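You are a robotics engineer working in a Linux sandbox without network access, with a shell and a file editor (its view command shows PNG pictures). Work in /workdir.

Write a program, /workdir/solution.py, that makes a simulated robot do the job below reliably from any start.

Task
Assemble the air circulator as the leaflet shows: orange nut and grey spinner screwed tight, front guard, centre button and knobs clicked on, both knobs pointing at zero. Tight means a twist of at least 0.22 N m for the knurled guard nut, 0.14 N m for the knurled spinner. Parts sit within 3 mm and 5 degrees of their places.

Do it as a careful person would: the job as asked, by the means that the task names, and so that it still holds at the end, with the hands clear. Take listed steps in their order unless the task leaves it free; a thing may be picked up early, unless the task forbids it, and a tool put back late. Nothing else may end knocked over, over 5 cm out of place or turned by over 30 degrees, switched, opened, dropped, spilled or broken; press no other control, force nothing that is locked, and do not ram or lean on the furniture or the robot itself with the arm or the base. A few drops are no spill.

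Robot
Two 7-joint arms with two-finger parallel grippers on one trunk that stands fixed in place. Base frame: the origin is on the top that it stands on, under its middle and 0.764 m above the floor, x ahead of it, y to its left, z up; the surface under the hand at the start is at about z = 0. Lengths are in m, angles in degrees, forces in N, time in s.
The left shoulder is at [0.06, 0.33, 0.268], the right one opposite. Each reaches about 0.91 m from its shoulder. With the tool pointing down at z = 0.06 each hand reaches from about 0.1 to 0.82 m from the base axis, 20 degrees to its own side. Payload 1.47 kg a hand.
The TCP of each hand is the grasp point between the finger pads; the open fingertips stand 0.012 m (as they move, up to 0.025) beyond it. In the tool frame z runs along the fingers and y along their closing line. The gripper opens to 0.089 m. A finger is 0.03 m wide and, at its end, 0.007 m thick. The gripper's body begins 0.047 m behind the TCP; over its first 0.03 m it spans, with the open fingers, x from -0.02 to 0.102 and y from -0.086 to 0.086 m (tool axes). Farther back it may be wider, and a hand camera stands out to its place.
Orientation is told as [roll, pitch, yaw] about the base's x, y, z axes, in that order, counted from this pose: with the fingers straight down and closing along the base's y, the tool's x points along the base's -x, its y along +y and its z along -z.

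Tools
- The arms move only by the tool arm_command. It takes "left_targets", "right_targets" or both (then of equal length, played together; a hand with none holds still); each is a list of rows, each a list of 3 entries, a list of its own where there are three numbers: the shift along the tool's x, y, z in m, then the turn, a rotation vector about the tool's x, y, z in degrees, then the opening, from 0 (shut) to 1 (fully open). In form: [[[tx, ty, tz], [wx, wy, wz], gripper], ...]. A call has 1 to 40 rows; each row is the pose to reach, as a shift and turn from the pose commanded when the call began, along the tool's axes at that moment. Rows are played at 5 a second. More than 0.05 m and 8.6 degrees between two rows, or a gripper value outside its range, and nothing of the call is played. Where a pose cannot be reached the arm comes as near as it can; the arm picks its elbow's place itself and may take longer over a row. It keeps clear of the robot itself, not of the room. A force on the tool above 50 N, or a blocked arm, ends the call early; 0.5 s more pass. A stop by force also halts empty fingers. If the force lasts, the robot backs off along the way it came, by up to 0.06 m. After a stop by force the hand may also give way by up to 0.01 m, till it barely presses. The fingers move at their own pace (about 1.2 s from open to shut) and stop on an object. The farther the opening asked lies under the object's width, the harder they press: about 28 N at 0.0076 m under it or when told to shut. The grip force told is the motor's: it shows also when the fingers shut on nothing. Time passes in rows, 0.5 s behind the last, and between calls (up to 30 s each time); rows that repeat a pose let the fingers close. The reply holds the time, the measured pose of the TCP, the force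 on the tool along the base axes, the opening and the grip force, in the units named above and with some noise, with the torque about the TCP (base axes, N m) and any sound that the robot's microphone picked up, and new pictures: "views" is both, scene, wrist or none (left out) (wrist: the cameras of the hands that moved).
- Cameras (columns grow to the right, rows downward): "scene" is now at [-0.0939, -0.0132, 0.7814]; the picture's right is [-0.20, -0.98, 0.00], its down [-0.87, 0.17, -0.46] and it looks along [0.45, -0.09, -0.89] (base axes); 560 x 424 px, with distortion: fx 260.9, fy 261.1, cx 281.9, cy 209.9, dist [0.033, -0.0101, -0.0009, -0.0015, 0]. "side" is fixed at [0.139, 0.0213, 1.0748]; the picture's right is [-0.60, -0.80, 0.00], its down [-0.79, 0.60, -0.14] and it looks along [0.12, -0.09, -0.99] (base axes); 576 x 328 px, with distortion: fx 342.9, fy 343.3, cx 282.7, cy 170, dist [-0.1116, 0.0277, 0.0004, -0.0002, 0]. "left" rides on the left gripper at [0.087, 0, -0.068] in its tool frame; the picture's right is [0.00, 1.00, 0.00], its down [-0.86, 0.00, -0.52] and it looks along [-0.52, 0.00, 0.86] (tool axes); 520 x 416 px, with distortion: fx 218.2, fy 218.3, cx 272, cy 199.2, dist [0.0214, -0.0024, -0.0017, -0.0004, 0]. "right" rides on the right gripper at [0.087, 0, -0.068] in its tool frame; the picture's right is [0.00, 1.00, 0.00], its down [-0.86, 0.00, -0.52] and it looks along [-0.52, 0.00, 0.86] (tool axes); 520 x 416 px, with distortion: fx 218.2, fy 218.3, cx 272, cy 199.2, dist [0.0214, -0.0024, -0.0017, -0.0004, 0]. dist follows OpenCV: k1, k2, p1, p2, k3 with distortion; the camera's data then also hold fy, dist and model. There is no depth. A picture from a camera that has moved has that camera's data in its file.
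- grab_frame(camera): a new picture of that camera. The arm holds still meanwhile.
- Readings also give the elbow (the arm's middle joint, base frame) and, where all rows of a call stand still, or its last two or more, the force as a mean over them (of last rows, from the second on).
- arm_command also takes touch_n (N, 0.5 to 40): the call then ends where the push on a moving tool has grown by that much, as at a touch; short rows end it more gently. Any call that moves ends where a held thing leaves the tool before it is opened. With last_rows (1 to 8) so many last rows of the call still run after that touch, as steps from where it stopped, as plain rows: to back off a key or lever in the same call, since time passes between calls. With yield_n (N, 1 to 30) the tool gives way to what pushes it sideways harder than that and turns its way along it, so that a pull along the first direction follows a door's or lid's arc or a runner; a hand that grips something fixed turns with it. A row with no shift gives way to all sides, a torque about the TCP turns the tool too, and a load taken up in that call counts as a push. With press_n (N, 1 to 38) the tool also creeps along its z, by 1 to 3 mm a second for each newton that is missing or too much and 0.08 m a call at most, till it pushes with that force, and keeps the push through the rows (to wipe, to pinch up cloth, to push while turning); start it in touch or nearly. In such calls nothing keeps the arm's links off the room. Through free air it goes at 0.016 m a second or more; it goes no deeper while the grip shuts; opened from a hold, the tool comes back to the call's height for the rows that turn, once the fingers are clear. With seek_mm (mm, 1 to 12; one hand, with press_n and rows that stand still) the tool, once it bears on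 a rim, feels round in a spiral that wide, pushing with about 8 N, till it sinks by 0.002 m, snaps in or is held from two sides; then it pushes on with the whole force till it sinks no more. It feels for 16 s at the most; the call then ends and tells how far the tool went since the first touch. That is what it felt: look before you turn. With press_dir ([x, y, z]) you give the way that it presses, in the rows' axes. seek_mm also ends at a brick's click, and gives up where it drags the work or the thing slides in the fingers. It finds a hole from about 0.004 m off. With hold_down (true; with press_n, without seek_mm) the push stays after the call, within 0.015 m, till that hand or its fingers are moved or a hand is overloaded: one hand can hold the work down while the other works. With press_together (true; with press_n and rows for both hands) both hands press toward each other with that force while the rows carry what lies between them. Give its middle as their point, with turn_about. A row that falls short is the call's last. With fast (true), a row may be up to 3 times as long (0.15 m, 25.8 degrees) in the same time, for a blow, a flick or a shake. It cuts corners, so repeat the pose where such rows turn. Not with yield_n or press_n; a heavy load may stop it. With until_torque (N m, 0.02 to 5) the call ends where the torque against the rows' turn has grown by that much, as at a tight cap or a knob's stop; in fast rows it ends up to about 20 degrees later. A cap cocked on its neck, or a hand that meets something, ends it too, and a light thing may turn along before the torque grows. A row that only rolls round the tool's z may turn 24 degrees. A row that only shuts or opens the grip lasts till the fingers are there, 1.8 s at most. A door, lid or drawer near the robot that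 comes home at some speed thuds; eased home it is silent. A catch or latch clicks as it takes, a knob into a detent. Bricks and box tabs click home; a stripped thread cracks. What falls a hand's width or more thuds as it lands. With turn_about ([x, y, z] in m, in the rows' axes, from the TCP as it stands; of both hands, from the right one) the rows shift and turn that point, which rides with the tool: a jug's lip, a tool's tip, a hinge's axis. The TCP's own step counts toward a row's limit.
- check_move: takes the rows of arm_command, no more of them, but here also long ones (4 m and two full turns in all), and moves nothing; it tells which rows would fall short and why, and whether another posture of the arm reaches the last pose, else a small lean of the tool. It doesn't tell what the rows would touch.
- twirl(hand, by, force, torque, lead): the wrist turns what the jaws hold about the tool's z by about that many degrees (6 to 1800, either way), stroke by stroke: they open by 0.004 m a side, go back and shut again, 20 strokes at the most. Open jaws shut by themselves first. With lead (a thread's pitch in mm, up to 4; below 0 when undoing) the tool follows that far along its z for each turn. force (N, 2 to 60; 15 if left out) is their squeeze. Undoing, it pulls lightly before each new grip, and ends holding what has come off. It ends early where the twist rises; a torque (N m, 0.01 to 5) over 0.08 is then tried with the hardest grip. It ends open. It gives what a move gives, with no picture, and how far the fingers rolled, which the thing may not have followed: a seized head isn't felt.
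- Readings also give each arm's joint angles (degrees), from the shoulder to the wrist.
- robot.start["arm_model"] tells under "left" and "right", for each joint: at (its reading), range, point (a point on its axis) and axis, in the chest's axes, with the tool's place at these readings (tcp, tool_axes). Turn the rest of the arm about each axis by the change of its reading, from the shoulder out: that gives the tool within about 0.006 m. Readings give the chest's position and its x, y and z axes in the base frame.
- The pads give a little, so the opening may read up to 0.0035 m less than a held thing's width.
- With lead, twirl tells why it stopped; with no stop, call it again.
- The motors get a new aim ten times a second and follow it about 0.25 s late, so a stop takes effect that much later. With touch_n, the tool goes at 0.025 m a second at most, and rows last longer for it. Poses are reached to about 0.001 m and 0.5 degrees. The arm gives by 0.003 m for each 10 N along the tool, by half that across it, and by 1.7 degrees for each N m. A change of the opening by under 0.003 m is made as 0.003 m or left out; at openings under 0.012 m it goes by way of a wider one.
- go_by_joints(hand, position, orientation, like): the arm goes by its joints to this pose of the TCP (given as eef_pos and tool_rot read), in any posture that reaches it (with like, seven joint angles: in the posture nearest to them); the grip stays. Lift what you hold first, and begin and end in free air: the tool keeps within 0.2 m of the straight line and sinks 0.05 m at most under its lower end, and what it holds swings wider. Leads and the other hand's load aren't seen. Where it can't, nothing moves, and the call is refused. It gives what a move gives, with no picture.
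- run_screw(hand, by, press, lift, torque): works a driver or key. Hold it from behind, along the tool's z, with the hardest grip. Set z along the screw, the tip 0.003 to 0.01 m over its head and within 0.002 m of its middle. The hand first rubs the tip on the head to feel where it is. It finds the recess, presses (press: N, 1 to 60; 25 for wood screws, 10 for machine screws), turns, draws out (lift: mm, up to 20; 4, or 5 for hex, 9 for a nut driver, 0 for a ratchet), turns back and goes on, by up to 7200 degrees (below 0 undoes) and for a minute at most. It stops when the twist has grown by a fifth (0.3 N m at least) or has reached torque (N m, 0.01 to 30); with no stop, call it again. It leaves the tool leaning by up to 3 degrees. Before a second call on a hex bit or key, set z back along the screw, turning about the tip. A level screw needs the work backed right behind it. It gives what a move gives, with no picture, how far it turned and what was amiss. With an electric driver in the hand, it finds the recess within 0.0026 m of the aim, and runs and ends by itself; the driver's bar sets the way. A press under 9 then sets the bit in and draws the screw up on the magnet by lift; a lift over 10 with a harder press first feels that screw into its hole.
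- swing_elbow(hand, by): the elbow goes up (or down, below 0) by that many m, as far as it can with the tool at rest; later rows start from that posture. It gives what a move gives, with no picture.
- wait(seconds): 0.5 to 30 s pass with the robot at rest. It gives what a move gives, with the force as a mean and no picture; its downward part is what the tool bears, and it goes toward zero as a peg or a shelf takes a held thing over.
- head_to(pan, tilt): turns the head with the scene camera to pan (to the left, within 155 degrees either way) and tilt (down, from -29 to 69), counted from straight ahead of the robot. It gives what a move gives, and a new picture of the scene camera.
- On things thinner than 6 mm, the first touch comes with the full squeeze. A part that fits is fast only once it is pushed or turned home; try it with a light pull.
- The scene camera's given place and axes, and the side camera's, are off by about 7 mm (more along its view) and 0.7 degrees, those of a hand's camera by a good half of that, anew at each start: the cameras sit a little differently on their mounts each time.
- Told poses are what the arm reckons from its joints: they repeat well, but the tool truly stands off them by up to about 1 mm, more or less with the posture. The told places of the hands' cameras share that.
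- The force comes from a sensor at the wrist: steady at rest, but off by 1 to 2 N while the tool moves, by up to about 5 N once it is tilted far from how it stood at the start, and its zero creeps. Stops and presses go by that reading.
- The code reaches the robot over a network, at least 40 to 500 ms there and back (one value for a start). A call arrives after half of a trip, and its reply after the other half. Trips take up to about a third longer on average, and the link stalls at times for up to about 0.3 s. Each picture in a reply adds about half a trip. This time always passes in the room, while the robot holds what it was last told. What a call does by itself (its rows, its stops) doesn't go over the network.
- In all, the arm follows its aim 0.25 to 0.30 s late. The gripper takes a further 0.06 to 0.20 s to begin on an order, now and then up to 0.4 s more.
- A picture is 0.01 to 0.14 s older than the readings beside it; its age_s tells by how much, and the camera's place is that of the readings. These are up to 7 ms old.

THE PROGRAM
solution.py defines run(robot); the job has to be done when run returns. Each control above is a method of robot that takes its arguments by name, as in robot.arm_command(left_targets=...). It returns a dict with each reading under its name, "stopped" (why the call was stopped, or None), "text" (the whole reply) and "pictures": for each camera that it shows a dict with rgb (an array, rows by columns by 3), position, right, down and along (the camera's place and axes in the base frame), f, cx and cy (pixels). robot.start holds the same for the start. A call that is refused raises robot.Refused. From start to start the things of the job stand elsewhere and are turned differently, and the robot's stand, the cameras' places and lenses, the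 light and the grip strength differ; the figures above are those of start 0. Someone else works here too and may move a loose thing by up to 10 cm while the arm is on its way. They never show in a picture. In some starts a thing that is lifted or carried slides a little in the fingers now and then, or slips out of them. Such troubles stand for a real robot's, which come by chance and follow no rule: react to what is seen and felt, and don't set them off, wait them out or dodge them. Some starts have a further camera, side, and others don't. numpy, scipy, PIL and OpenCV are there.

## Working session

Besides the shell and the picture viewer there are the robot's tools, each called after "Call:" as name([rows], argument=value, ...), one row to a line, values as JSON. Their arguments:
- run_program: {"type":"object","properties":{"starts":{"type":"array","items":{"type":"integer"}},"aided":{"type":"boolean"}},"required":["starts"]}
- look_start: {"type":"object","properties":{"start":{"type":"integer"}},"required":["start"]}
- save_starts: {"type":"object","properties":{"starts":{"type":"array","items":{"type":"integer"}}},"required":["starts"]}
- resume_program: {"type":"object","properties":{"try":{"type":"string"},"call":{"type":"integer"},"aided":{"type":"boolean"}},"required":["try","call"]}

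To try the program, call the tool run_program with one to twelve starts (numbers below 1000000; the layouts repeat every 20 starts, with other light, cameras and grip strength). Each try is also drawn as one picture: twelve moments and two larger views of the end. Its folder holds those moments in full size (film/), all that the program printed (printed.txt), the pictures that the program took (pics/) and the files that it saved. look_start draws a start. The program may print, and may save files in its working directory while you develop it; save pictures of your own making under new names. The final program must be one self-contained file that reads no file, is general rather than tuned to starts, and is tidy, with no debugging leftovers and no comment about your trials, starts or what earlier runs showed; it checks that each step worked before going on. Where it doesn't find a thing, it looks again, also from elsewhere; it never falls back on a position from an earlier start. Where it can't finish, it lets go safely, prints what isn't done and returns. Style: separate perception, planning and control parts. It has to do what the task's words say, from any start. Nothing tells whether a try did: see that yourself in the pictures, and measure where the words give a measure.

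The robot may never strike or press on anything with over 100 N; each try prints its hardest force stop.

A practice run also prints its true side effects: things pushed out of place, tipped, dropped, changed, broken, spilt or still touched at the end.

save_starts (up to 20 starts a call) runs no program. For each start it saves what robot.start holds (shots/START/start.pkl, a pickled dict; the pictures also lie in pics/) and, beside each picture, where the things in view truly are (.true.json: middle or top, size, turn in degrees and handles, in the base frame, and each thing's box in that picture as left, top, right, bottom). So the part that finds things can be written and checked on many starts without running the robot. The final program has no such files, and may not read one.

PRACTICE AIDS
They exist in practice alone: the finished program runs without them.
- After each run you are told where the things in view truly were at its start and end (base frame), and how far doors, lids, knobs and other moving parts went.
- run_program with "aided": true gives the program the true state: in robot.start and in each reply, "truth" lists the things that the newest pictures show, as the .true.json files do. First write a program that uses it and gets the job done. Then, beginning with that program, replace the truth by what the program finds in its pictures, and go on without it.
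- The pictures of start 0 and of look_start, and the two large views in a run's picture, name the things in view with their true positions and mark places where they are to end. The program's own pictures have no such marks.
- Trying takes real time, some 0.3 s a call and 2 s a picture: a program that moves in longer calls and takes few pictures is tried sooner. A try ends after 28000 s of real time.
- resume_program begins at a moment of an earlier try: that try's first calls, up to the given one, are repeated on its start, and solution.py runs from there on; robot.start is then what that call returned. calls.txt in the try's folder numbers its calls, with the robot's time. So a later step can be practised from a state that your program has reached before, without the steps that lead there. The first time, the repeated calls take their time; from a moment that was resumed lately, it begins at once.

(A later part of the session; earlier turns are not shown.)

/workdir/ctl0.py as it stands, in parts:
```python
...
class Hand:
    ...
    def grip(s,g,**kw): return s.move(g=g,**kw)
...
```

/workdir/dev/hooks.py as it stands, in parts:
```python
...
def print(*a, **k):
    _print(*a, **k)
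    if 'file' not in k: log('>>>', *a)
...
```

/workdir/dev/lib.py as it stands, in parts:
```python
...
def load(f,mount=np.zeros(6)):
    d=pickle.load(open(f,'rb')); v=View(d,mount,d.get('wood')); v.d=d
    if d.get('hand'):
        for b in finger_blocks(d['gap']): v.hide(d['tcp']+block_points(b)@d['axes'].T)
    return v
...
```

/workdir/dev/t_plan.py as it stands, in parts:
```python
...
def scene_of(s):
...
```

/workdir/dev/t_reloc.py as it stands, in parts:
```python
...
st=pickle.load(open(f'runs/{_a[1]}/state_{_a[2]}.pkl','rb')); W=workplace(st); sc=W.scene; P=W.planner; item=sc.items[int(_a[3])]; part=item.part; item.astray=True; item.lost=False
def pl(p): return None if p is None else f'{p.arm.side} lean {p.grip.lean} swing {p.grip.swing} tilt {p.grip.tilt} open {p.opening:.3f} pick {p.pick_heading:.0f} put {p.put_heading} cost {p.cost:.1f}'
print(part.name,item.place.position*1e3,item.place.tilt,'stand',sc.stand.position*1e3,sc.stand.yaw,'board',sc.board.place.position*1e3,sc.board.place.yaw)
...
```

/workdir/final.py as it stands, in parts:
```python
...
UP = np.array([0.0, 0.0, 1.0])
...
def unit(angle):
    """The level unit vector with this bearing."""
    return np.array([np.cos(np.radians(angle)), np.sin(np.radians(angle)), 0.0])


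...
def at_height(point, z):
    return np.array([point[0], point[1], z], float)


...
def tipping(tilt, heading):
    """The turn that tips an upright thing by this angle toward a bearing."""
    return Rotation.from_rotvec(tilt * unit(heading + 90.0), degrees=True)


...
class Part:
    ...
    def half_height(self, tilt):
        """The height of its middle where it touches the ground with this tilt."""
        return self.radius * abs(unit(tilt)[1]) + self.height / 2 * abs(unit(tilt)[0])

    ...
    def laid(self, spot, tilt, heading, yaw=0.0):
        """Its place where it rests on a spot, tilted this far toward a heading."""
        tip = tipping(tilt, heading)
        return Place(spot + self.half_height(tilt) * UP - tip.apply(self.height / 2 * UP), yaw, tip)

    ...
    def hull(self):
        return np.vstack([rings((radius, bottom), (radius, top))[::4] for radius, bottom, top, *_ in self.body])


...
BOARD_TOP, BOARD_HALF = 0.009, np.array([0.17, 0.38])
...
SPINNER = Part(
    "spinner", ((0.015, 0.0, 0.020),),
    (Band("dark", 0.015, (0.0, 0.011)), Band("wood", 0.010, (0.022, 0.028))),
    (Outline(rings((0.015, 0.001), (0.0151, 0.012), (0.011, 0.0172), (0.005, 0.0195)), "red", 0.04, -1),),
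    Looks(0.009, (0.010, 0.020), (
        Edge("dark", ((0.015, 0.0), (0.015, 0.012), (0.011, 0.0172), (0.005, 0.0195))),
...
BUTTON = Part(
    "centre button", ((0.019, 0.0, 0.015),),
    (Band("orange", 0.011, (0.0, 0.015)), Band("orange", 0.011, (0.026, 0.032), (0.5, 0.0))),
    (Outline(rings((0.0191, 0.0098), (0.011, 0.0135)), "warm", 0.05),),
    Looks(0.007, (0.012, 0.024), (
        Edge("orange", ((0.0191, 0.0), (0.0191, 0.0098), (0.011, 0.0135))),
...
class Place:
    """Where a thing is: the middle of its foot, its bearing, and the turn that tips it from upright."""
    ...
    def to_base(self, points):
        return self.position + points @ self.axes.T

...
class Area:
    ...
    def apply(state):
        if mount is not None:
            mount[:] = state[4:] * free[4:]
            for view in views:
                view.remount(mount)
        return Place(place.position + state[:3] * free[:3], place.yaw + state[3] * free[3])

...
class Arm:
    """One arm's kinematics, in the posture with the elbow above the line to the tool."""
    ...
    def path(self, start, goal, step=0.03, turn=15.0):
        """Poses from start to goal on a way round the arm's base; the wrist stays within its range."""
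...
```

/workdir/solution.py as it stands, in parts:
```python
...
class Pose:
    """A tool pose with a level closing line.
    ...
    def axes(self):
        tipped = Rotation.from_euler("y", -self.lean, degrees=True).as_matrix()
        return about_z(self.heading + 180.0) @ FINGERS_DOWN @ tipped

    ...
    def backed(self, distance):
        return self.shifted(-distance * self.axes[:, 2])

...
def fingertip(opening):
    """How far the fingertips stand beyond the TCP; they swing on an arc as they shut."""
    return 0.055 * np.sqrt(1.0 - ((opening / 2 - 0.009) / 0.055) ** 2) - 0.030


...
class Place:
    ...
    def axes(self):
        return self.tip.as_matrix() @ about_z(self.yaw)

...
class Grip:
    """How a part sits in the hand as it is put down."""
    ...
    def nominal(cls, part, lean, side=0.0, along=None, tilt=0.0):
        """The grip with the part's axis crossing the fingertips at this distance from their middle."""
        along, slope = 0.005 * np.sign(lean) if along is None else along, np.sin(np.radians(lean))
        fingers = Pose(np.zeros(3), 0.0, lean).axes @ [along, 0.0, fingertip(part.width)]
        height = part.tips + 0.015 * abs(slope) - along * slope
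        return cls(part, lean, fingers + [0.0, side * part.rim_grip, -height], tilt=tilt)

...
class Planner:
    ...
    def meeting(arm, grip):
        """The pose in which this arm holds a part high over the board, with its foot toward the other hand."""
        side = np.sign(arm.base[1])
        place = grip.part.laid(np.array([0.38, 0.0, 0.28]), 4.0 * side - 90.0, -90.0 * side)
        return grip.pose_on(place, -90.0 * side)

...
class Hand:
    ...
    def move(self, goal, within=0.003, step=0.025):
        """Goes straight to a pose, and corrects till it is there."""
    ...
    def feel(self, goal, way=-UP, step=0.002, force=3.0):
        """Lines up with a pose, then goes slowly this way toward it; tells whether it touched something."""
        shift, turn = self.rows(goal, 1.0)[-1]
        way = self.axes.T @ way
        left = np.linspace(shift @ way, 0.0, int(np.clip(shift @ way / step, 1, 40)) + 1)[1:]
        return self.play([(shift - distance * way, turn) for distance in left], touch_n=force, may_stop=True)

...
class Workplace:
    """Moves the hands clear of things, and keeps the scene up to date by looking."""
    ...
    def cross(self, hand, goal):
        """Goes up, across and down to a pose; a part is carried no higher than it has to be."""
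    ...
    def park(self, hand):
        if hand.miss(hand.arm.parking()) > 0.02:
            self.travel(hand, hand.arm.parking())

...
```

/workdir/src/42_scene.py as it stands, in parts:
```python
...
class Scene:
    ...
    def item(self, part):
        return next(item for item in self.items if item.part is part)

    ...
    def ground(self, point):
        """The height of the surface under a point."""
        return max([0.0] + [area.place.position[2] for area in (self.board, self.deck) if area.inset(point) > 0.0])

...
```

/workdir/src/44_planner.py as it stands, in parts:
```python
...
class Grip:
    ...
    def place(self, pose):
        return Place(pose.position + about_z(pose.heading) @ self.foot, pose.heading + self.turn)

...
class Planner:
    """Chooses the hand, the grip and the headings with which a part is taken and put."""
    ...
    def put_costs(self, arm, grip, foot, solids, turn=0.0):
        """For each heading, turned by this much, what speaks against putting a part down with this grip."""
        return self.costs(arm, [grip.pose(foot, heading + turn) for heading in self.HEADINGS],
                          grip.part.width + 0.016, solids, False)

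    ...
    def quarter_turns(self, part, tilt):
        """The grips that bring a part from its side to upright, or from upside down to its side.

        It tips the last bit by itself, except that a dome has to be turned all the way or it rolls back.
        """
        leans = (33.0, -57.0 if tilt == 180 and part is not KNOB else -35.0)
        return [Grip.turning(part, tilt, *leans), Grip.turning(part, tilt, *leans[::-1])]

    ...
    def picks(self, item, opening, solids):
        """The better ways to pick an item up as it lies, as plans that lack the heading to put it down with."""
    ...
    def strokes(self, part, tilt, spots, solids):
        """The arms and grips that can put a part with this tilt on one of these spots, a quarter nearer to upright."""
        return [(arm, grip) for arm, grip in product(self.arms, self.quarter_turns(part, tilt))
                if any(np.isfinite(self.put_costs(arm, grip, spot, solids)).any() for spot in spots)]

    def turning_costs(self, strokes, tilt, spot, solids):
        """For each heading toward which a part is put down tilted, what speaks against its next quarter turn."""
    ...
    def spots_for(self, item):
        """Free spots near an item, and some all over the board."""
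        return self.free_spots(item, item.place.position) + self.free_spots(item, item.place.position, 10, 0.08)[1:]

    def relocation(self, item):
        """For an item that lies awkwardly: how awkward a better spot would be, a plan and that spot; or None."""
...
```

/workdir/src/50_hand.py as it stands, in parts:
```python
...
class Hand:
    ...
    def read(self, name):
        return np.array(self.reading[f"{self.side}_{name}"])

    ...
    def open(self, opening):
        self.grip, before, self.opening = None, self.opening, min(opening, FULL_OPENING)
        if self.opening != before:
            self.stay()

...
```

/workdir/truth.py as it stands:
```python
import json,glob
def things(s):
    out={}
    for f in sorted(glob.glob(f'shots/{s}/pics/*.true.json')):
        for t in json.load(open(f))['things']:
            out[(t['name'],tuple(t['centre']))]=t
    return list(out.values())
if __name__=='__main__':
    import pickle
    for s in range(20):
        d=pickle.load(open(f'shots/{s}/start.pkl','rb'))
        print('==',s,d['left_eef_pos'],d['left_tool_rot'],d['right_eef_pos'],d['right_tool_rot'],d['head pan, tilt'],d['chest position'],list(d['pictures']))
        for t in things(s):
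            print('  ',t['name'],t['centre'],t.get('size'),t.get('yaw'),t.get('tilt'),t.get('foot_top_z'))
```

```bash
cd /workdir && cat src/40_kinematics.py src/10_geometry.py
```

```text
# ---------------------------------------------------------------------------------------------
# Planning
# ---------------------------------------------------------------------------------------------

class Arm:
    """One arm's kinematics, in the posture with the elbow above the line to the tool."""

    FREE = [0, 1, 3, 4, 5, 6]
    MARGIN = np.array([10.0, 6.0, 10.0, 6.0, 25.0, 10.0, 25.0])

    def __init__(self, start, side):
        model = start["arm_model"][side]
        chest, origin = np.array(start["chest axes"]).T, np.array(start["chest position"])
        self.side = side
        self.reading = np.array(model["at"])
        self.limits = np.array(model["range"])
        self.limits[5, 0] = 10.0    # so that the wrist never straightens
        self.points = np.array(model["point"]) @ chest.T + origin
        self.hinges = np.array(model["axis"]) @ chest.T
        self.hinges /= np.linalg.norm(self.hinges, axis=1, keepdims=True)
        self.tcp = chest @ model["tcp"] + origin
        self.tool = chest @ np.array(model["tool_axes"]).T
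        self.base = at_height(self.points[0], 0.0)

    def azimuth(self, point):
        return bearing(point - self.base)

    def radius(self, point):
        return level_distance(point, self.base)

    def roll(self, pose):
        """The tool's heading, counted from the direction in which the arm reaches out."""
        return wrap(pose.heading - self.azimuth(pose.position))

    def path(self, start, goal, step=0.03, turn=15.0):
        """Poses from start to goal on a way round the arm's base; the wrist stays within its range."""
        first, last = (np.array([self.azimuth(pose.position), self.radius(pose.position), pose.position[2],
                                 self.roll(pose), pose.lean]) for pose in (start, goal))
        swing, reach, rise, roll, lean = last - first
        length = np.linalg.norm([np.radians(swing) * max(first[1], last[1]), reach, rise])
        count = int(np.ceil(max(length / step, np.hypot(swing + roll, 3.0 * lean) / turn, 1.0)))
        return [Pose(self.base + radius * unit(azimuth) + z * UP, azimuth + roll, lean)
                for azimuth, radius, z, roll, lean in np.linspace(first, last, count + 1)[1:]]

    def parking(self):
        azimuth = 80.0 * np.sign(self.base[1])
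        return Pose(self.base + 0.36 * unit(azimuth) + 0.42 * UP, azimuth)

    def forward(self, joints):
        count = len(joints)
        turn, shift = np.tile(np.eye(3), (count, 1, 1)), np.zeros((count, 3))
        points, hinges = [], []
        for index, (point, hinge) in enumerate(zip(self.points, self.hinges)):
            points.append(turn @ point + shift)
            hinges.append(turn @ hinge)
            angles = np.radians(joints[:, index] - self.reading[index])
            step = Rotation.from_rotvec(angles[:, None] * hinge).as_matrix()
            shift = shift + np.einsum("nij,nj->ni", turn, point - step @ point)
            turn = turn @ step
        return turn @ self.tcp + shift, turn @ self.tool, np.stack(points, 1), np.stack(hinges, 1)

    def solve(self, poses):
        """Joint angles for each pose, and whether they reach it well inside the joints' ranges."""
        positions = np.array([pose.position for pose in poses])
        axes = np.array([pose.axes for pose in poses])
        joints = np.tile([0.0, 0.0, 0.0, 110.0, 0.0, 70.0, 0.0], (len(poses), 1))
        joints[:, 0] = [np.sign(self.hinges[0, 2]) * self.azimuth(p) for p in positions]
        wrist_sense = np.sign(self.forward(joints[:1])[3][0, 6, 2])
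        joints[:, 6] = [wrist_sense * self.roll(pose) for pose in poses]
        for _ in range(25):
            tcp, tool, points, hinges = self.forward(joints)
            turn = Rotation.from_matrix(axes @ tool.transpose(0, 2, 1)).as_rotvec()
            error = np.hstack([positions - tcp, 0.3 * turn])
            rates = np.concatenate([np.cross(hinges, tcp[:, None] - points), 0.3 * hinges], 2)
            rates = rates[:, self.FREE]
            normal = rates @ rates.transpose(0, 2, 1) + 1e-4 * np.eye(6)
            step = np.degrees(np.linalg.solve(normal, rates @ error[:, :, None]))[:, :, 0]
            joints[:, self.FREE] += step / np.maximum(1.0, np.abs(step).max(1, keepdims=True) / 20.0)
        inside = (joints > self.limits[:, 0] + self.MARGIN) & (joints < self.limits[:, 1] - self.MARGIN)
        return joints, inside.all(1) & (np.linalg.norm(error, axis=1) < 5e-4)
"""Assembles the air circulator: knobs, rear guard, nut, rotor, spinner, front guard, button.

The file has five parts: the kit's dimensions, perception, planning, control and the job itself.
Lengths are in metres, angles in degrees, forces in newtons; places are in the robot's base frame.
"""
from collections import Counter
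from contextlib import suppress
from dataclasses import dataclass, replace
from functools import cache, cached_property
from itertools import chain, product

import cv2
import numpy as np
from scipy import ndimage
from scipy.optimize import least_squares
from scipy.spatial.transform import Rotation

UP = np.array([0.0, 0.0, 1.0])
HEAD_COLUMN = np.zeros(3)
FINGERS_DOWN = np.diag([-1.0, 1.0, -1.0])   # the tool's axes at roll = pitch = yaw = 0


def wrap(angle):
    return (angle + 180.0) % 360.0 - 180.0


def unit(angle):
    """The level unit vector with this bearing."""
    return np.array([np.cos(np.radians(angle)), np.sin(np.radians(angle)), 0.0])


def bearing(vector):
    return float(np.degrees(np.arctan2(vector[1], vector[0])))


def normalised(vectors):
    return vectors / np.maximum(np.linalg.norm(vectors, axis=-1, keepdims=True), 1e-9)


def level_distance(a, b):
    return float(np.hypot(a[0] - b[0], a[1] - b[1]))


def at_height(point, z):
    return np.array([point[0], point[1], z], float)


def about_z(angle):
    return Rotation.from_euler("z", angle, degrees=True).as_matrix()


def tipping(tilt, heading):
    """The turn that tips an upright thing by this angle toward a bearing."""
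    return Rotation.from_rotvec(tilt * unit(heading + 90.0), degrees=True)


@dataclass(frozen=True)
class Pose:
    """A tool pose with a level closing line.

    heading is the bearing of the camera's side of the tool; lean tips the wrist toward that side.
    """
    position: np.ndarray
    heading: float
    lean: float = 0.0

    @cached_property
    def axes(self):
        tipped = Rotation.from_euler("y", -self.lean, degrees=True).as_matrix()
        return about_z(self.heading + 180.0) @ FINGERS_DOWN @ tipped

    def shifted(self, shift):
        return replace(self, position=self.position + shift)

    def at(self, z):
        return replace(self, position=at_height(self.position, z))

    def backed(self, distance):
        return self.shifted(-distance * self.axes[:, 2])

    @property
    def steep(self):
        """Whether it leans so far that the wrist cannot be trusted to turn it to any heading."""
        return abs(self.lean) > 28.0

    def resembles(self, other):
        return (np.linalg.norm(self.position - other.position) < 0.05
                and abs(wrap(self.heading - other.heading)) < 25.0 and abs(self.lean - other.lean) < 10.0)
```

```bash
cd /workdir && python - <<'E'
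import glob,re,cv2,numpy as np
fs=sorted(glob.glob('runs/068_start415/pics/*.png'),key=lambda f:int(re.findall(r'/(\d+)_',f)[0]))
print([re.findall(r'/(\d+)_',f)[0] for f in fs][40:110])
sel=fs[-9:-3]
ims=[cv2.imread(f) for f in sel]
cv2.imwrite('/tmp/a.png',np.vstack([np.hstack(ims[:3]),np.hstack(ims[3:])]))
E
cat dev/t_find.py; cat dev/t_plan.py | head -40
```

```text
['068', '068', '068', '068', '068', '068', '068', '068', '068', '068', '068', '068', '068', '068', '068', '068', '068', '068', '068', '068', '068', '068', '068', '068', '068', '068', '068', '068', '068', '068', '068', '068', '068', '068', '068', '068', '068', '068', '068', '068', '068', '068', '068', '068', '068', '068', '068', '068', '068', '068', '068', '068', '068', '068', '068', '068', '068', '068', '068', '068', '068', '068', '068', '068', '068', '068', '068', '068', '068', '068']
# usage: t_find.py RUN_DIR LOOK... : guesses for the lost item in those looks, with reasons
exec(open('dev/lib.py').read())
def unpl(p): return None if p is None else Place(p[0], p[1], Rotation.from_quat(p[2]), p[3])
def restore(st):
    sc=Scene(); sc.stand = unpl(st['stand']); sc.board = Area(unpl(st['board'][0]), st['board'][1]); sc.held = None if st['held'] is None else sc.items[st['held']]
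    for i, s in zip(sc.items, st['items']): i.place = unpl(s[0]); i.lost, i.astray, i.turns, i.mounted = s[1:]
    return sc
def views_of(run,nums):
    out=[]
    for n in nums:
        f=glob.glob(f'runs/{run}/{int(n):03d}_*.pkl')[0]; d=pickle.load(open(f,'rb')); out.append(load(f,d['mount']))
    return out
def workplace(st):
    W=Workplace.__new__(Workplace); W.scene=restore(st); arms=[Arm(st['start'],s) for s in ('left','right')]; W.planner=Planner(arms,W.scene); return W
if __name__=='__main__':
    V=views_of(sys.argv[1],sys.argv[2:]); W=workplace(V[0].d['state']); sc=W.scene; item=sc.held; part=item.part
    T=[t for t in V[0].d['truth'] if KEY[part.name] in t['name']]; print(part.name,[(t['centre'],t['tilt']) for t in T])
    table = Area(Place(at_height(sc.board.place.position, 0.004), sc.board.place.yaw), sc.board.half + 0.2)
    for point in blobs(V,part,table,8):
        for p in (examine(V,part,point,sc.ground(point)),examine(V,part,point)):
            print(point*1e3,p.to_base(part.height/2*UP)*1e3,'tilt %.0f q%.2f'%(p.tilt,p.quality),'d %.0f/%.0f'%(1e3*np.linalg.norm(part.middle(p)-point),1e3*(0.012+0.6*part.radius)),sc.admits(item,p),sc.taken(item,p))
exec(open('dev/lib.py').read())
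from truth import things
def scene_of(s):
    T=things(s); sc=Scene(); g=lambda k:[t for t in T if k in t['name']]
    b=(g('kit board') or [dict(centre=np.array(g('motor')[0]['centre'])+[0.023,0,0],yaw=-90)])[0]; sc.board=Area(Place(at_height(b['centre'],BOARD_TOP),b['yaw']+90),np.array([0.17,0.38]))
    t=g('motor')[0]; sc.stand=Place(at_height(np.array(t['centre'])+0.038*unit(t['yaw']+90),BOARD_TOP),t['yaw']+90)
    kn=sorted(g('knob'),key=lambda t:-t['centre'][1])
    nominal={'knob':(-.09,-.29),'front guard':(.065,-.27),'centre button':(-.09,-.2),'spinner':(-.085,-.125),'guard nut':(.01,-.125)}
    for i,it in enumerate(sc.items):
        c=kn[i:i+1] if i<2 else g(KEY[it.part.name])
        it.place=Place(at_height(c[0]['centre'],BOARD_TOP),c[0]['yaw']+90) if c else Place(sc.board.place.to_base(np.r_[nominal[it.part.name],0]))
    return sc
def fmt(p,it,goal):
    a=p.arm; return f"{it.part.name[:3]}:{a.side[0]}{p.grip.lean:+.0f}/{a.roll(p.grip.pose(it.place.position,p.pick_heading)):.0f},{a.roll(p.grip.pose(goal,p.put_heading)):.0f}/{p.cost:.1f}".replace('+0','')
if __name__=='__main__':
  for s in map(int,sys.argv[1:]) if len(sys.argv)>1 else range(20):
    st=pickle.load(open(f'shots/{s}/start.pkl','rb')); sc=scene_of(s); P=Planner([Arm(st,'left'),Arm(st,'right')],sc); out=[]; t0=time.time()
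    def prepare(it):
        for k in range(2):
            p=P.mounting(it)
            if p is not None and p.cost<2.5: return p
            r=P.relocation(it)
            if r is None: out.append('NO-RELOC'); return p
            if p is not None and r[0]>p.cost-0.7: return p
            out.append('['+fmt(r[1],it,r[2])+str(np.round(sc.board.place.to_local(r[2])[:2]*1e3).astype(int))+']')
            it.place=Place(r[2],it.place.yaw+r[1].put_heading-r[1].pick_heading)
        return P.mounting(it)
    for it in sc.items:
        if it.part is REAR_GUARD:
            for later in sc.items[3:]: prepare(later)
        p=prepare(it); out.append('NONE '+it.part.name if p is None else fmt(p,it,sc.target(it,0))); it.mounted=True
    print(s,'%.0fs'%(time.time()-t0),' '.join(out),flush=True)Traceback (most recent call last):
  File "<stdin>", line 6, in <module>
    return _nx.concatenate(arrs, 1, dtype=dtype, casting=casting)
           ~~~~~~~~~~~~~~~^^^^^^^^^^^^^^^^^^^^^^^^^^^^^^^^^^^^^^^
ValueError: all the input array dimensions except for the concatenation axis must match exactly, but along dimension 0, the array at index 0 has size 328 and the array at index 1 has size 416
```

View /tmp/a.png

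```text
The path /tmp/a.png does not exist. Please provide a valid path.
```

```bash
cd /workdir && python - <<'E'
import glob,os,cv2,numpy as np
num=lambda f:int(os.path.basename(f).split('_')[0])
fs=sorted(glob.glob('runs/068_start415/pics/*.png'),key=num)
print([num(f) for f in fs][20:70])
sel=fs[-6:]
print(sel)
ims=[cv2.imread(f) for f in sel]
cv2.imwrite('/tmp/a.png',np.vstack([np.hstack(ims[:3]),np.hstack(ims[3:])]))
E
cat dev/lib.py
```

```text
[105, 107, 130, 131, 144, 145, 147, 165, 167, 188, 192, 194, 219, 220, 232, 233, 235, 238, 240, 259, 261, 276, 279, 283, 285, 289, 292, 294, 298, 301, 303, 307, 310, 331, 334, 338, 340, 343, 346, 349, 352, 355, 357, 361, 364, 366, 369, 372, 375, 378]
['runs/068_start415/pics/1226_right.png', 'runs/068_start415/pics/1229_right.png', 'runs/068_start415/pics/1232_right.png', 'runs/068_start415/pics/1234_right.png', 'runs/068_start415/pics/1238_right.png', 'runs/068_start415/pics/1241_right.png']
import pickle,glob,sys,time,json,os
for _f in sorted(glob.glob('/workdir/src/*.py')): exec(compile(open(_f).read(),_f,'exec'))
sys.path.insert(0,'/workdir/dev'); from crop import grid as tile
np.set_printoptions(precision=2,suppress=True,linewidth=200)
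def load(f,mount=np.zeros(6)):
    d=pickle.load(open(f,'rb')); v=View(d,mount,d.get('wood')); v.d=d
    if d.get('hand'):
        for b in finger_blocks(d['gap']): v.hide(d['tcp']+block_points(b)@d['axes'].T)
    return v
KEY={'stand':'motor','knob':'knob','rear guard':'rear fan','guard nut':'nut','rotor':'rotor','spinner':'spinner','front guard':'front fan','centre button':'button'}
def truths(v,part):
    out=[]
    for t in v.d['truth']:
        if KEY[part.name] in t['name']:
            y=t['yaw']+90; c=np.array(t['centre'])
            if part.name=='stand': c=c+0.038*unit(y)
            if part.name=='rotor': c=c+about_z(y)@[0.0031,0.0037,0]
            out.append(Place(at_height(c,t['foot_top_z'][0]),y))
    return sorted(out,key=lambda p:np.linalg.norm(p.position-v.d['tcp']))
def show(v,outs,place,scale=3,pad=12,size=380):
    im=cv2.resize(np.ascontiguousarray((v.picture['rgb']*(0.5+0.5*v.clear[...,None])).astype(np.uint8)[:,:,::-1]),None,fx=scale,fy=scale,interpolation=cv2.INTER_CUBIC); allp=[]
    for o in outs:
        _,px,_=contour(v,o,place); allp.append(px); e=trace(v,o,place,1.5)
        for u in (px+.5)*scale-.5: cv2.circle(im,tuple(np.round(u).astype(int)),2,(0,0,255),-1)
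        for u in (e[1]+.5)*scale-.5: cv2.circle(im,tuple(np.round(u).astype(int)),2,(0,255,0),-1)
    a=np.vstack(allp); c=(a.max(0)+a.min(0))/2*scale; h=((a.max(0)-a.min(0)).max()/2+pad)*scale
    s=size/(2*h); return cv2.warpAffine(im,np.array([[s,0,size/2-s*c[0]],[0,s,size/2-s*c[1]]]),(size,size))
ALL=(STAND,KNOB,REAR_GUARD,NUT,ROTOR,SPINNER,FRONT_GUARD,BUTTON)
def scene_from(d):
    sc=Scene(); sc.stand=Place(*d['scene']['stand'])
    for it,(n,p,m) in zip(sc.items,d['scene']['items']): it.mounted=m; it.place=None if p is None else Place(*p)
    return sc
def grip_from(d):
    name,lean,foot,turn=d['grip']; return Grip([p for p in ALL if p.name==name][0],lean,foot,turn)
```

View /tmp/a.png

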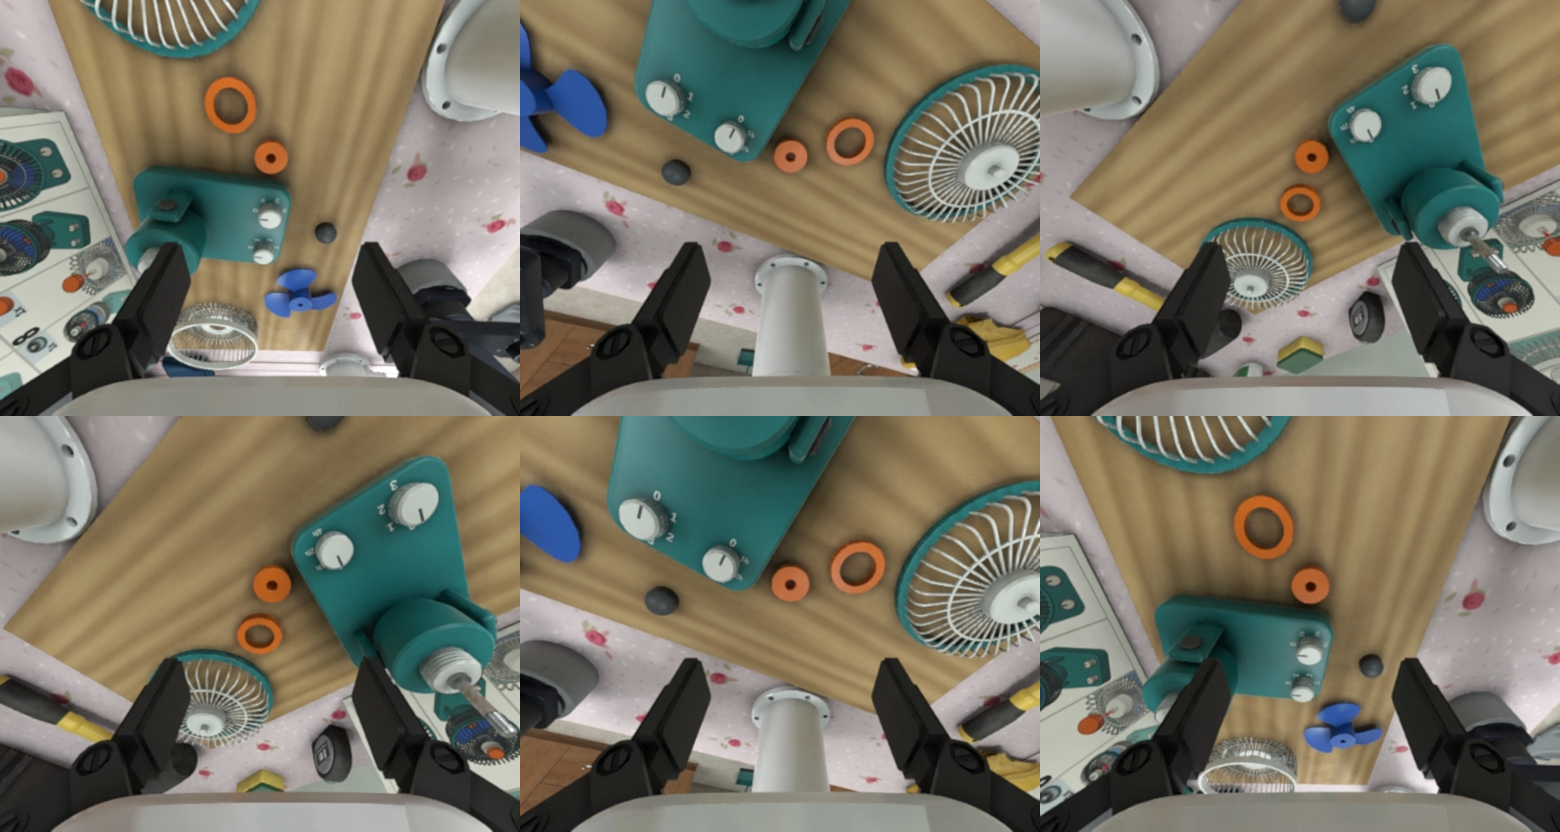

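```bash
cd /workdir && cat > dev/t_415.py <<'E'
import sys; A=sys.argv[1:]; sys.argv=sys.argv[:1]
exec(open('dev/t_plan.py').read().split("if __name__")[0])
def lying(part,xy,tilt,b,sc):
    tip=tipping(tilt,b); mid=at_height(xy,sc.ground(at_height(xy,0))+part.half_height(tilt))
    return Place(mid-tip.apply(part.height/2*UP),tip=tip)
def pl(p): return None if p is None else f'{p.arm.side} lean {p.grip.lean} swing {p.grip.swing} tilt {p.grip.tilt} open {p.opening:.3f} pick {p.pick_heading:.0f} put {p.put_heading} cost {p.cost:.1f}'
s=15; st=pickle.load(open(f'shots/{s}/start.pkl','rb')); sc=scene_of(s); P=Planner([Arm(st,'left'),Arm(st,'right')],sc)
for j in sc.items[:2]: j.mounted=True
sc.item(SPINNER).place=Place(np.array([0.185,-0.109,BOARD_TOP]))
it=sc.item(BUTTON); it.place=lying(BUTTON,np.array([0.269,-0.221,0]),180,0,sc); it.astray=True; part=BUTTON
solids=sc.solids(it); bottom = it.place.to_base(part.hull())[:, 2].min(); higher = [s for s in solids if s.top > bottom + 0.005]
print([pl(p) for p in P.picks(it,part.opening,higher)][:4])
spots=P.spots_for(it); print(np.array(spots)*1e3)
print('strokes',[(a.side,g.lean) for a,g in P.strokes(part,180,spots,solids)])
for a,g in product(P.arms,P.quarter_turns(part,180)):
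    print(a.side,g.lean,g.swing,[int(np.isfinite(P.put_costs(a,g,sp,solids)).sum()) for sp in spots],[int(np.isfinite(P.turning_costs([(a,g)],180,sp,solids)).sum()) for sp in spots])
print(P.relocation(it))
E
python dev/t_415.py
```

```text
['right lean 7.0 swing 0.0 tilt 180.0 open 0.060 pick 100 put None cost 17.7', 'right lean -7.0 swing 0.0 tilt 180.0 open 0.060 pick 280 put None cost 17.8', 'right lean 0.0 swing 0.0 tilt 180.0 open 0.060 pick 80 put None cost 17.8', 'right lean 0.0 swing 0.0 tilt 180.0 open 0.060 pick 260 put None cost 18.2']
[[ 163.3  -61.7    9. ]
 [ 313.3   28.3    9. ]
 [ 213.3  -71.7    9. ]
 [ 423.3   28.3    9. ]
 [ 233.3  138.3    9. ]
 [ 313.3   28.3    9. ]
 [ 423.3   28.3    9. ]
 [ 233.3  138.3    9. ]
 [ 423.3 -281.7    9. ]
 [ 263.3 -471.7    9. ]
 [ 213.3 -141.7    9. ]
 [ 283.3 -221.7    9. ]
 [ 273.3 -311.7    9. ]
 [ 203.3 -241.7    9. ]]
strokes [('left', 33.0), ('right', 33.0)]
left -57.0 90.0 [0, 0, 0, 0, 0, 0, 0, 0, 0, 0, 0, 0, 0, 0] [0, 36, 0, 36, 36, 36, 36, 36, 0, 0, 0, 0, 0, 0]
left 33.0 -90.0 [1, 4, 0, 0, 3, 4, 0, 3, 0, 0, 0, 0, 0, 0] [0, 0, 0, 0, 0, 0, 0, 0, 0, 0, 0, 0, 0, 0]
right -57.0 90.0 [0, 0, 0, 0, 0, 0, 0, 0, 0, 0, 0, 0, 0, 0] [36, 36, 0, 36, 36, 36, 36, 36, 0, 0, 0, 0, 0, 36]
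right 33.0 -90.0 [2, 3, 1, 1, 0, 3, 1, 0, 0, 0, 0, 0, 0, 0] [0, 0, 0, 0, 0, 0, 0, 0, 0, 0, 0, 0, 0, 0]
None
```

```bash
cd /workdir && nproc && cat > dev/t_turn.py <<'E'
# usage: t_turn.py LAYOUT : can each small part be brought upright, from its side or from upside down?
import sys; A=sys.argv[1:]; sys.argv=sys.argv[:1]
exec(open('dev/t_plan.py').read().split("if __name__")[0])
def lying(part,xy,tilt,b,sc):
    tip=tipping(tilt,b); mid=at_height(xy,sc.ground(at_height(xy,0))+part.half_height(tilt))
    return Place(mid-tip.apply(part.height/2*UP),tip=tip)
s=int(A[0]); rng=np.random.default_rng(s); st=pickle.load(open(f'shots/{s}/start.pkl','rb')); out=[]; t0=time.time()
for k,stage in ((0,0),(3,2),(3,3),(5,2),(5,5),(7,2),(7,7)):
  for tilt in (90.,180.):
    if k==3 and tilt==90: continue
    sc=scene_of(s); P=Planner([Arm(st,'left'),Arm(st,'right')],sc); it=sc.items[k]; part=it.part
    for j in sc.items[:stage]: j.mounted=True
    it.place=lying(part,it.place.position+rng.uniform(0,0.02)*unit(rng.uniform(0,360)),tilt,rng.uniform(0,360),sc); it.astray=True; n=0
    while n<6 and it.place.tilt>5:
        n+=1
        if hasattr(P,'passing') and it.place.tilt>135 and P.passing(it): it.place=Place(it.place.position); break
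        r=P.relocation(it)
        if r is None: break
        _,plan,spot=r; it.place=part.laid(spot,plan.grip.settles,plan.put_heading)
    out.append(f'{part.name[:3]}{stage}/{tilt:.0f}:'+(str(n) if it.place.tilt<5 else f'FAIL{it.place.tilt:.0f}'))
print(s,'%.0fs'%(time.time()-t0),' '.join(out),flush=True)
E
export OMP_NUM_THREADS=1 OPENBLAS_NUM_THREADS=1; seq 0 19 | xargs -P $(nproc) -I{} python dev/t_turn.py {} | sort -n
```

```text
2
Still running in the background as job /tmp/bash_jobs.1000/69fda30f7b69 (pid 11873).
```

```bash
ps aux | grep t_turn | grep -v grep | awk '{print $10,$12,$13,$14}'
```

```text
0:00 -P 1 -I{}
0:04 dev/t_turn.py 13 
```

```bash
cat /tmp/bash_jobs.1000/69fda30f7b69/stdout /tmp/bash_jobs.1000/69fda30f7b69/stderr
```

```text
2
0 141s kno0/90:1 kno0/180:2 gua2/180:FAIL180 gua3/180:4 spi2/90:2 spi2/180:FAIL180 spi5/90:2 spi5/180:4 cen2/90:1 cen2/180:FAIL180 cen7/90:2 cen7/180:4
1 144s kno0/90:2 kno0/180:2 gua2/180:FAIL180 gua3/180:3 spi2/90:1 spi2/180:FAIL180 spi5/90:1 spi5/180:2 cen2/90:2 cen2/180:3 cen7/90:2 cen7/180:3
2 177s kno0/90:2 kno0/180:2 gua2/180:FAIL180 gua3/180:4 spi2/90:1 spi2/180:FAIL180 spi5/90:2 spi5/180:FAIL180 cen2/90:2 cen2/180:FAIL180 cen7/90:2 cen7/180:4
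3 100s kno0/90:2 kno0/180:2 gua2/180:2 gua3/180:2 spi2/90:1 spi2/180:3 spi5/90:1 spi5/180:3 cen2/90:2 cen2/180:2 cen7/90:2 cen7/180:3
4 118s kno0/90:2 kno0/180:3 gua2/180:FAIL180 gua3/180:FAIL180 spi2/90:1 spi2/180:FAIL180 spi5/90:1 spi5/180:FAIL180 cen2/90:2 cen2/180:FAIL180 cen7/90:1 cen7/180:3
5 136s kno0/90:2 kno0/180:3 gua2/180:3 gua3/180:3 spi2/90:1 spi2/180:FAIL180 spi5/90:2 spi5/180:2 cen2/90:1 cen2/180:FAIL180 cen7/90:2 cen7/180:2
6 147s kno0/90:2 kno0/180:3 gua2/180:FAIL180 gua3/180:3 spi2/90:1 spi2/180:FAIL180 spi5/90:2 spi5/180:3 cen2/90:1 cen2/180:FAIL180 cen7/90:2 cen7/180:3
7 162s kno0/90:2 kno0/180:3 gua2/180:3 gua3/180:4 spi2/90:2 spi2/180:FAIL180 spi5/90:2 spi5/180:2 cen2/90:2 cen2/180:FAIL180 cen7/90:1 cen7/180:2
8 178s kno0/90:2 kno0/180:2 gua2/180:4 gua3/180:3 spi2/90:1 spi2/180:3 spi5/90:2 spi5/180:3 cen2/90:1 cen2/180:3 cen7/90:2 cen7/180:3
9 153s kno0/90:2 kno0/180:3 gua2/180:FAIL180 gua3/180:FAIL180 spi2/90:1 spi2/180:FAIL180 spi5/90:2 spi5/180:FAIL180 cen2/90:2 cen2/180:FAIL180 cen7/90:2 cen7/180:3
10 114s kno0/90:1 kno0/180:2 gua2/180:FAIL180 gua3/180:3 spi2/90:1 spi2/180:FAIL180 spi5/90:2 spi5/180:3 cen2/90:2 cen2/180:FAIL180 cen7/90:1 cen7/180:FAIL180
11 120s kno0/90:1 kno0/180:2 gua2/180:FAIL180 gua3/180:4 spi2/90:2 spi2/180:FAIL180 spi5/90:2 spi5/180:4 cen2/90:2 cen2/180:FAIL180 cen7/90:1 cen7/180:FAIL180
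12 125s kno0/90:2 kno0/180:2 gua2/180:FAIL180 gua3/180:FAIL180 spi2/90:1 spi2/180:FAIL180 spi5/90:2 spi5/180:FAIL180 cen2/90:2 cen2/180:FAIL180 cen7/90:1 cen7/180:3
13 103s kno0/90:2 kno0/180:2 gua2/180:FAIL180 gua3/180:3 spi2/90:1 spi2/180:FAIL180 spi5/90:2 spi5/180:3 cen2/90:1 cen2/180:FAIL180 cen7/90:1 cen7/180:FAIL180
14 138s kno0/90:2 kno0/180:2 gua2/180:FAIL180 gua3/180:4 spi2/90:2 spi2/180:FAIL180 spi5/90:2 spi5/180:4 cen2/90:1 cen2/180:FAIL180 cen7/90:1 cen7/180:3
15 108s kno0/90:2 kno0/180:3 gua2/180:FAIL180 gua3/180:4 spi2/90:1 spi2/180:FAIL180 spi5/90:1 spi5/180:3 cen2/90:2 cen2/180:FAIL180 cen7/90:1 cen7/180:FAIL180
16 122s kno0/90:1 kno0/180:3 gua2/180:FAIL180 gua3/180:3 spi2/90:1 spi2/180:FAIL180 spi5/90:2 spi5/180:4 cen2/90:1 cen2/180:FAIL180 cen7/90:1 cen7/180:FAIL180
17 120s kno0/90:2 kno0/180:2 gua2/180:FAIL180 gua3/180:3 spi2/90:1 spi2/180:3 spi5/90:2 spi5/180:2 cen2/90:1 cen2/180:3 cen7/90:2 cen7/180:3
18 79s kno0/90:FAIL90 kno0/180:2 gua2/180:FAIL180 gua3/180:FAIL180 spi2/90:1 spi2/180:FAIL180 spi5/90:1 spi5/180:FAIL180 cen2/90:1 cen2/180:FAIL180 cen7/90:1 cen7/180:3
19 204s kno0/90:2 kno0/180:3 gua2/180:3 gua3/180:4 spi2/90:1 spi2/180:FAIL180 spi5/90:2 spi5/180:2 cen2/90:2 cen2/180:FAIL180 cen7/90:2 cen7/180:4
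```

```bash
cd /workdir && cp solution.py solution_067.py && cat > dev/x_meet.py <<'E'


def run(robot):
    W = Workplace(robot); L, R = W.hands
    for h in W.hands: W.park(h)
    part = BUTTON
    g = Grip.nominal(part, 0.0)
    for h in W.hands:
        h.open(part.width)
        pose = W.planner.meeting(h.arm, g)
        mid = np.array([0.38, 0.0, 0.28]); 
        pose = Pose(mid - pose.axes[:, 2] * fingertip(part.width), pose.heading, pose.lean); h.goal = pose
        print(h.side, pose)
        W.cross(h, replace(pose.backed(0.12), lean=0.0)); h.move(pose.backed(0.12))
    L.move(L.goal, within=0.001)
    R.move(R.goal.backed(0.02), within=0.001)
    for d in (0.012, 0.008, 0.005, 0.003, 0.002, 0.001, 0.0, -0.001, -0.002, -0.003):
        t = R.feel(R.goal.backed(d), R.goal.axes[:, 2], step=0.001)
        print(d, t, (R.position - R.goal.position).round(4), R.read('contact_force'), R.read('joint angles'), [l for l in R.reading['text'].split('\n') if not l.startswith(('left_', 'right_', 'chest', 'head', 'clock'))])
        if t: break
    robot.grab_frame(camera='right'); robot.grab_frame(camera='left'); robot.head_to(pan=0, tilt=50)
    R.move(R.goal.backed(0.1)); L.move(L.goal.backed(0.1))
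E
cat src/*.py dev/x_meet.py > solution.py
```

```text
(no output)
```

Call:
run_program(starts=[15,3])

```text
start 15: the program ran to its end; ended at 71 s after 45 calls; force stops 0; side effects: none; picture: runs/069_start15/film.png
truly, at the start (base frame, m): fan motor stand middle [0.339, -0.132, 0.082], turned -95.0 degrees; rear fan guard middle [0.36, 0.145, 0.032], turned -90.0 degrees; fan rotor middle [0.204, 0.032, 0.022], turned -90.0 degrees; knurled guard nut middle [0.31, -0.269, 0.015], turned 83.0 degrees; knurled spinner middle [0.21, -0.255, 0.019], turned -90.0 degrees; front fan guard middle [0.36, -0.4, 0.038], turned -90.0 degrees; centre button middle [0.205, -0.33, 0.017], turned -90.0 degrees; fan control knob middle [0.205, 0.16, 0.018], turned -90.0 degrees; fan control knob middle [0.205, -0.42, 0.018], turned -90.0 degrees; rubber mallet middle [0.31, -0.6, 0.029], turned 6.0 degrees; tape measure middle [0.57, -0.325, 0.033], turned -60.0 degrees; spray bottle trigger middle [0.617, -0.666, 0.225], turned to -0.0 degrees (shut 0.0, open 20.0); air circulator kit board middle [0.295, -0.13, 0.005], turned -90.0 degrees; sponge middle [0.63, -0.53, 0.016]; air circulator leaflet middle [0.59, -0.045, 0.133], turned -90.0 degrees; right tool box catch middle [0.288, -0.777, 0.132], turned to 0.0 degrees (shut 0.0, open 100.0)
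truly, at the end (base frame, m): fan motor stand middle [0.339, -0.132, 0.082], turned -95.0 degrees; rear fan guard middle [0.36, 0.145, 0.032], turned -90.0 degrees; fan rotor middle [0.204, 0.032, 0.022], turned -90.0 degrees; knurled guard nut middle [0.31, -0.269, 0.015], turned 83.0 degrees; knurled spinner middle [0.21, -0.255, 0.019], turned -90.0 degrees; front fan guard middle [0.36, -0.4, 0.038], turned -90.0 degrees; centre button middle [0.205, -0.33, 0.017], turned -90.0 degrees; fan control knob middle [0.205, 0.16, 0.018], turned -90.0 degrees; fan control knob middle [0.205, -0.42, 0.018], turned -90.0 degrees; air circulator kit board middle [0.295, -0.13, 0.005], turned -90.0 degrees; air circulator leaflet middle [0.59, -0.045, 0.133], turned -90.0 degrees; blue cloth middle [0.45, 0.345, 0.012], its own corners [[0.405, 0.394, 0.003], [0.401, 0.384, 0.009], [0.385, 0.374, 0.009], [0.403, 0.392, 0.021]], 29% lying open; tape measure middle [0.57, -0.325, 0.033], turned -60.0 degrees; teal cloth middle [0.585, 0.338, 0.021], its own corners [[0.615, 0.356, 0.003], [0.65, 0.276, 0.013], [0.544, 0.219, 0.005], [0.551, 0.437, 0.007]], 30% lying open
truly, parts that move: spray bottle trigger turns from 0 (shut) to 20 (open) degrees: -0 at the start, -0 to -0 on the way, -0 at the end; right tool box catch turns from 0 (shut) to 100 (open) degrees: 0 at the start, 0 to 0 on the way, 0 at the end; left tool box catch turns from 0 (shut) to 100 (open) degrees: 0 at the start, 0 to 0 on the way, 0 at the end; tool box lid turns from 0 (shut) to 105 (open) degrees: -0 at the start, -0 to -0 on the way, -0 at the end
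left Pose(position=array([0.38      , 0.02407012, 0.28168315]), heading=np.float64(-90.0), lean=-86.0)
right Pose(position=array([ 0.38      , -0.02407012,  0.27831685]), heading=np.float64(90.0), lean=-94.0)
0.012 False [ 0.0004 -0.0126 -0.001 ] [-0.3  0.9  0.5] [  76.   -13.3  -65.3  151.1   95.    76.7 -147.6] ["right joints allow a turn about the tool's z of: [320.0, -20.0]"]
0.008 False [ 0.     -0.0078  0.0004] [-0.3  0.8  0.6] [  76.9  -12.1  -65.6  150.7   95.9   78.  -147.8] ["right joints allow a turn about the tool's z of: [320.0, -20.0]"]
0.005 False [-0.0004 -0.0044 -0.0007] [-0.2  1.   0.7] [  77.4  -11.4  -65.6  150.6   96.7   78.4 -148.1] ["right joints allow a turn about the tool's z of: [320.0, -20.0]"]
0.003 False [ 0.0001 -0.0032 -0.0002] [-0.3  1.1  0.9] [  77.   -12.6  -64.5  150.8   96.9   76.3 -147.8] ["right joints allow a turn about the tool's z of: [320.0, -20.0]"]
0.002 False [ 0.0006 -0.0018 -0.0001] [-0.2  0.9  0.4] [  77.7  -11.   -65.4  150.3   97.2   78.4 -148. ] ["right joints allow a turn about the tool's z of: [320.0, -20.0]"]
0.001 False [-0.0004 -0.0017 -0.0001] [-0.3  0.8  0.4] [  77.1  -12.7  -64.2  150.8   97.2   76.1 -147.9] ["right joints allow a turn about the tool's z of: [320.0, -20.0]"]
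0.0 False [ 0.0002  0.0003 -0.    ] [-0.6 -0.1  0.8] [  77.9  -10.9  -65.3  150.2   97.6   78.3 -148.1] ["right joints allow a turn about the tool's z of: [320.0, -20.0]"]
-0.001 False [-0.0003  0.0007 -0.0001] [ 0.2 -1.1  0.2] [  77.5  -12.2  -64.3  150.7   97.8   76.4 -147.5] ["right joints allow a turn about the tool's z of: [320.0, -20.0]"]
-0.002 False [0.0005 0.0014 0.0003] [ 0.2 -2.7 -0.3] [  77.9  -10.9  -65.   150.2   97.8   78.  -148. ] ["right joints allow a turn about the tool's z of: [320.0, -20.0]"]
-0.003 False [ 0.0007  0.0021 -0.0002] [-0.1 -3.5  0.4] [  78.   -10.7  -65.   150.1   98.    78.1 -148.1] ["right joints allow a turn about the tool's z of: [320.0, -20.0]"]

start 3: the program ran to its end; ended at 72 s after 45 calls; force stops 0; side effects: none; picture: runs/069_start3/film.png
truly, at the start (base frame, m): fan motor stand middle [0.44, 0.091, 0.082], turned -13.0 degrees; rear fan guard middle [0.412, 0.304, 0.032], turned -91.0 degrees; fan rotor middle [0.254, 0.195, 0.022], turned -91.0 degrees; knurled guard nut middle [0.347, -0.094, 0.015], turned -91.0 degrees; knurled spinner middle [0.252, -0.092, 0.019], turned -91.0 degrees; front fan guard middle [0.399, -0.24, 0.038], turned -91.0 degrees; centre button middle [0.246, -0.167, 0.017], turned -91.0 degrees; fan control knob middle [0.257, 0.323, 0.018], turned -91.0 degrees; fan control knob middle [0.244, -0.257, 0.018], turned -91.0 degrees; air circulator kit board middle [0.34, 0.031, 0.005], turned -91.0 degrees; air circulator leaflet middle [0.641, 0.094, 0.133], turned -89.0 degrees; tape measure middle [0.62, -0.175, 0.033], turned -60.0 degrees; rubber mallet middle [0.36, -0.45, 0.029], turned 6.0 degrees
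truly, at the end (base frame, m): fan motor stand middle [0.44, 0.091, 0.082], turned -13.0 degrees; rear fan guard middle [0.412, 0.304, 0.032], turned -91.0 degrees; fan rotor middle [0.254, 0.195, 0.022], turned -91.0 degrees; knurled guard nut middle [0.347, -0.094, 0.015], turned -91.0 degrees; knurled spinner middle [0.252, -0.092, 0.019], turned -91.0 degrees; front fan guard middle [0.399, -0.24, 0.038], turned -91.0 degrees; centre button middle [0.246, -0.167, 0.017], turned -91.0 degrees; fan control knob middle [0.257, 0.323, 0.018], turned -91.0 degrees; fan control knob middle [0.244, -0.257, 0.018], turned -91.0 degrees; air circulator kit board middle [0.34, 0.031, 0.005], turned -91.0 degrees; air circulator leaflet middle [0.641, 0.094, 0.133], turned -89.0 degrees; tape measure middle [0.62, -0.175, 0.033], turned -60.0 degrees; rubber mallet middle [0.36, -0.45, 0.029], turned 6.0 degrees
truly, parts that move: spray bottle trigger turns from 0 (shut) to 20 (open) degrees: -0 at the start, -0 to -0 on the way, -0 at the end; right tool box catch turns from 0 (shut) to 100 (open) degrees: 0 at the start, 0 to 0 on the way, 0 at the end; left tool box catch turns from 0 (shut) to 100 (open) degrees: 0 at the start, 0 to 0 on the way, 0 at the end; tool box lid turns from 0 (shut) to 105 (open) degrees: -0 at the start, -0 to -0 on the way, -0 at the end
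left Pose(position=array([0.38      , 0.02407012, 0.28168315]), heading=np.float64(-90.0), lean=-86.0)
right Pose(position=array([ 0.38      , -0.02407012,  0.27831685]), heading=np.float64(90.0), lean=-94.0)
0.012 False [-0.0001 -0.0126 -0.0008] [-0.4  0.1  0. ] [  75.9  -13.1  -65.3  150.9   94.7   77.1 -147.6] ["right joints allow a turn about the tool's z of: [320.0, -20.0]"]
0.008 False [ 0.0001 -0.008  -0.0002] [-0.6  0.   0. ] [  77.7  -13.5  -66.1  151.1   96.1   76.3 -147.7] ["right joints allow a turn about the tool's z of: [320.0, -20.0]"]
0.005 False [-0.0001 -0.0056 -0.0007] [-0.3  0.1  0.2] [  78.4  -12.2  -66.6  150.6   96.3   77.5 -148.2] ["right joints allow a turn about the tool's z of: [320.0, -20.0]"]
0.003 False [ 0.     -0.0023  0.0006] [-0.6  0.1 -0.1] [  78.2  -12.9  -65.5  150.4   96.5   76.  -147.7] ["right joints allow a turn about the tool's z of: [320.0, -20.0]"]
0.002 False [ 0.0001 -0.0022 -0.0007] [-0.5  0.1  0.2] [  78.7  -11.8  -66.3  150.5   97.1   77.5 -147.8] ["right joints allow a turn about the tool's z of: [320.0, -20.0]"]
0.001 False [-0.0002 -0.0007  0.0004] [-0.5  0.   0.1] [  78.3  -12.6  -65.4  150.4   96.8   76.2 -147.9] ["right joints allow a turn about the tool's z of: [320.0, -20.0]"]
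0.0 False [0.     0.0001 0.0001] [-0.5  0.1  0.1] [  78.8  -11.8  -66.   150.4   97.4   77.3 -148.2] ["right joints allow a turn about the tool's z of: [320.0, -20.0]"]
-0.001 False [0.0009 0.0012 0.0003] [-0.5 -0.3  0.1] [  79.1  -11.3  -66.1  150.2   97.7   77.6 -148.2] ["right joints allow a turn about the tool's z of: [320.0, -20.0]"]
-0.002 False [-0.0003  0.0015 -0.0004] [ 0.1 -1.3  0.6] [  78.7  -12.2  -65.4  150.4   97.4   76.4 -147.6] ["right joints allow a turn about the tool's z of: [320.0, -20.0]"]
-0.003 False [-0.0003  0.0022  0.0002] [-0.1 -2.8  0.1] [  78.5  -12.8  -64.8  150.7   98.    75.4 -148.3] ["right joints allow a turn about the tool's z of: [320.0, -20.0]"]
```

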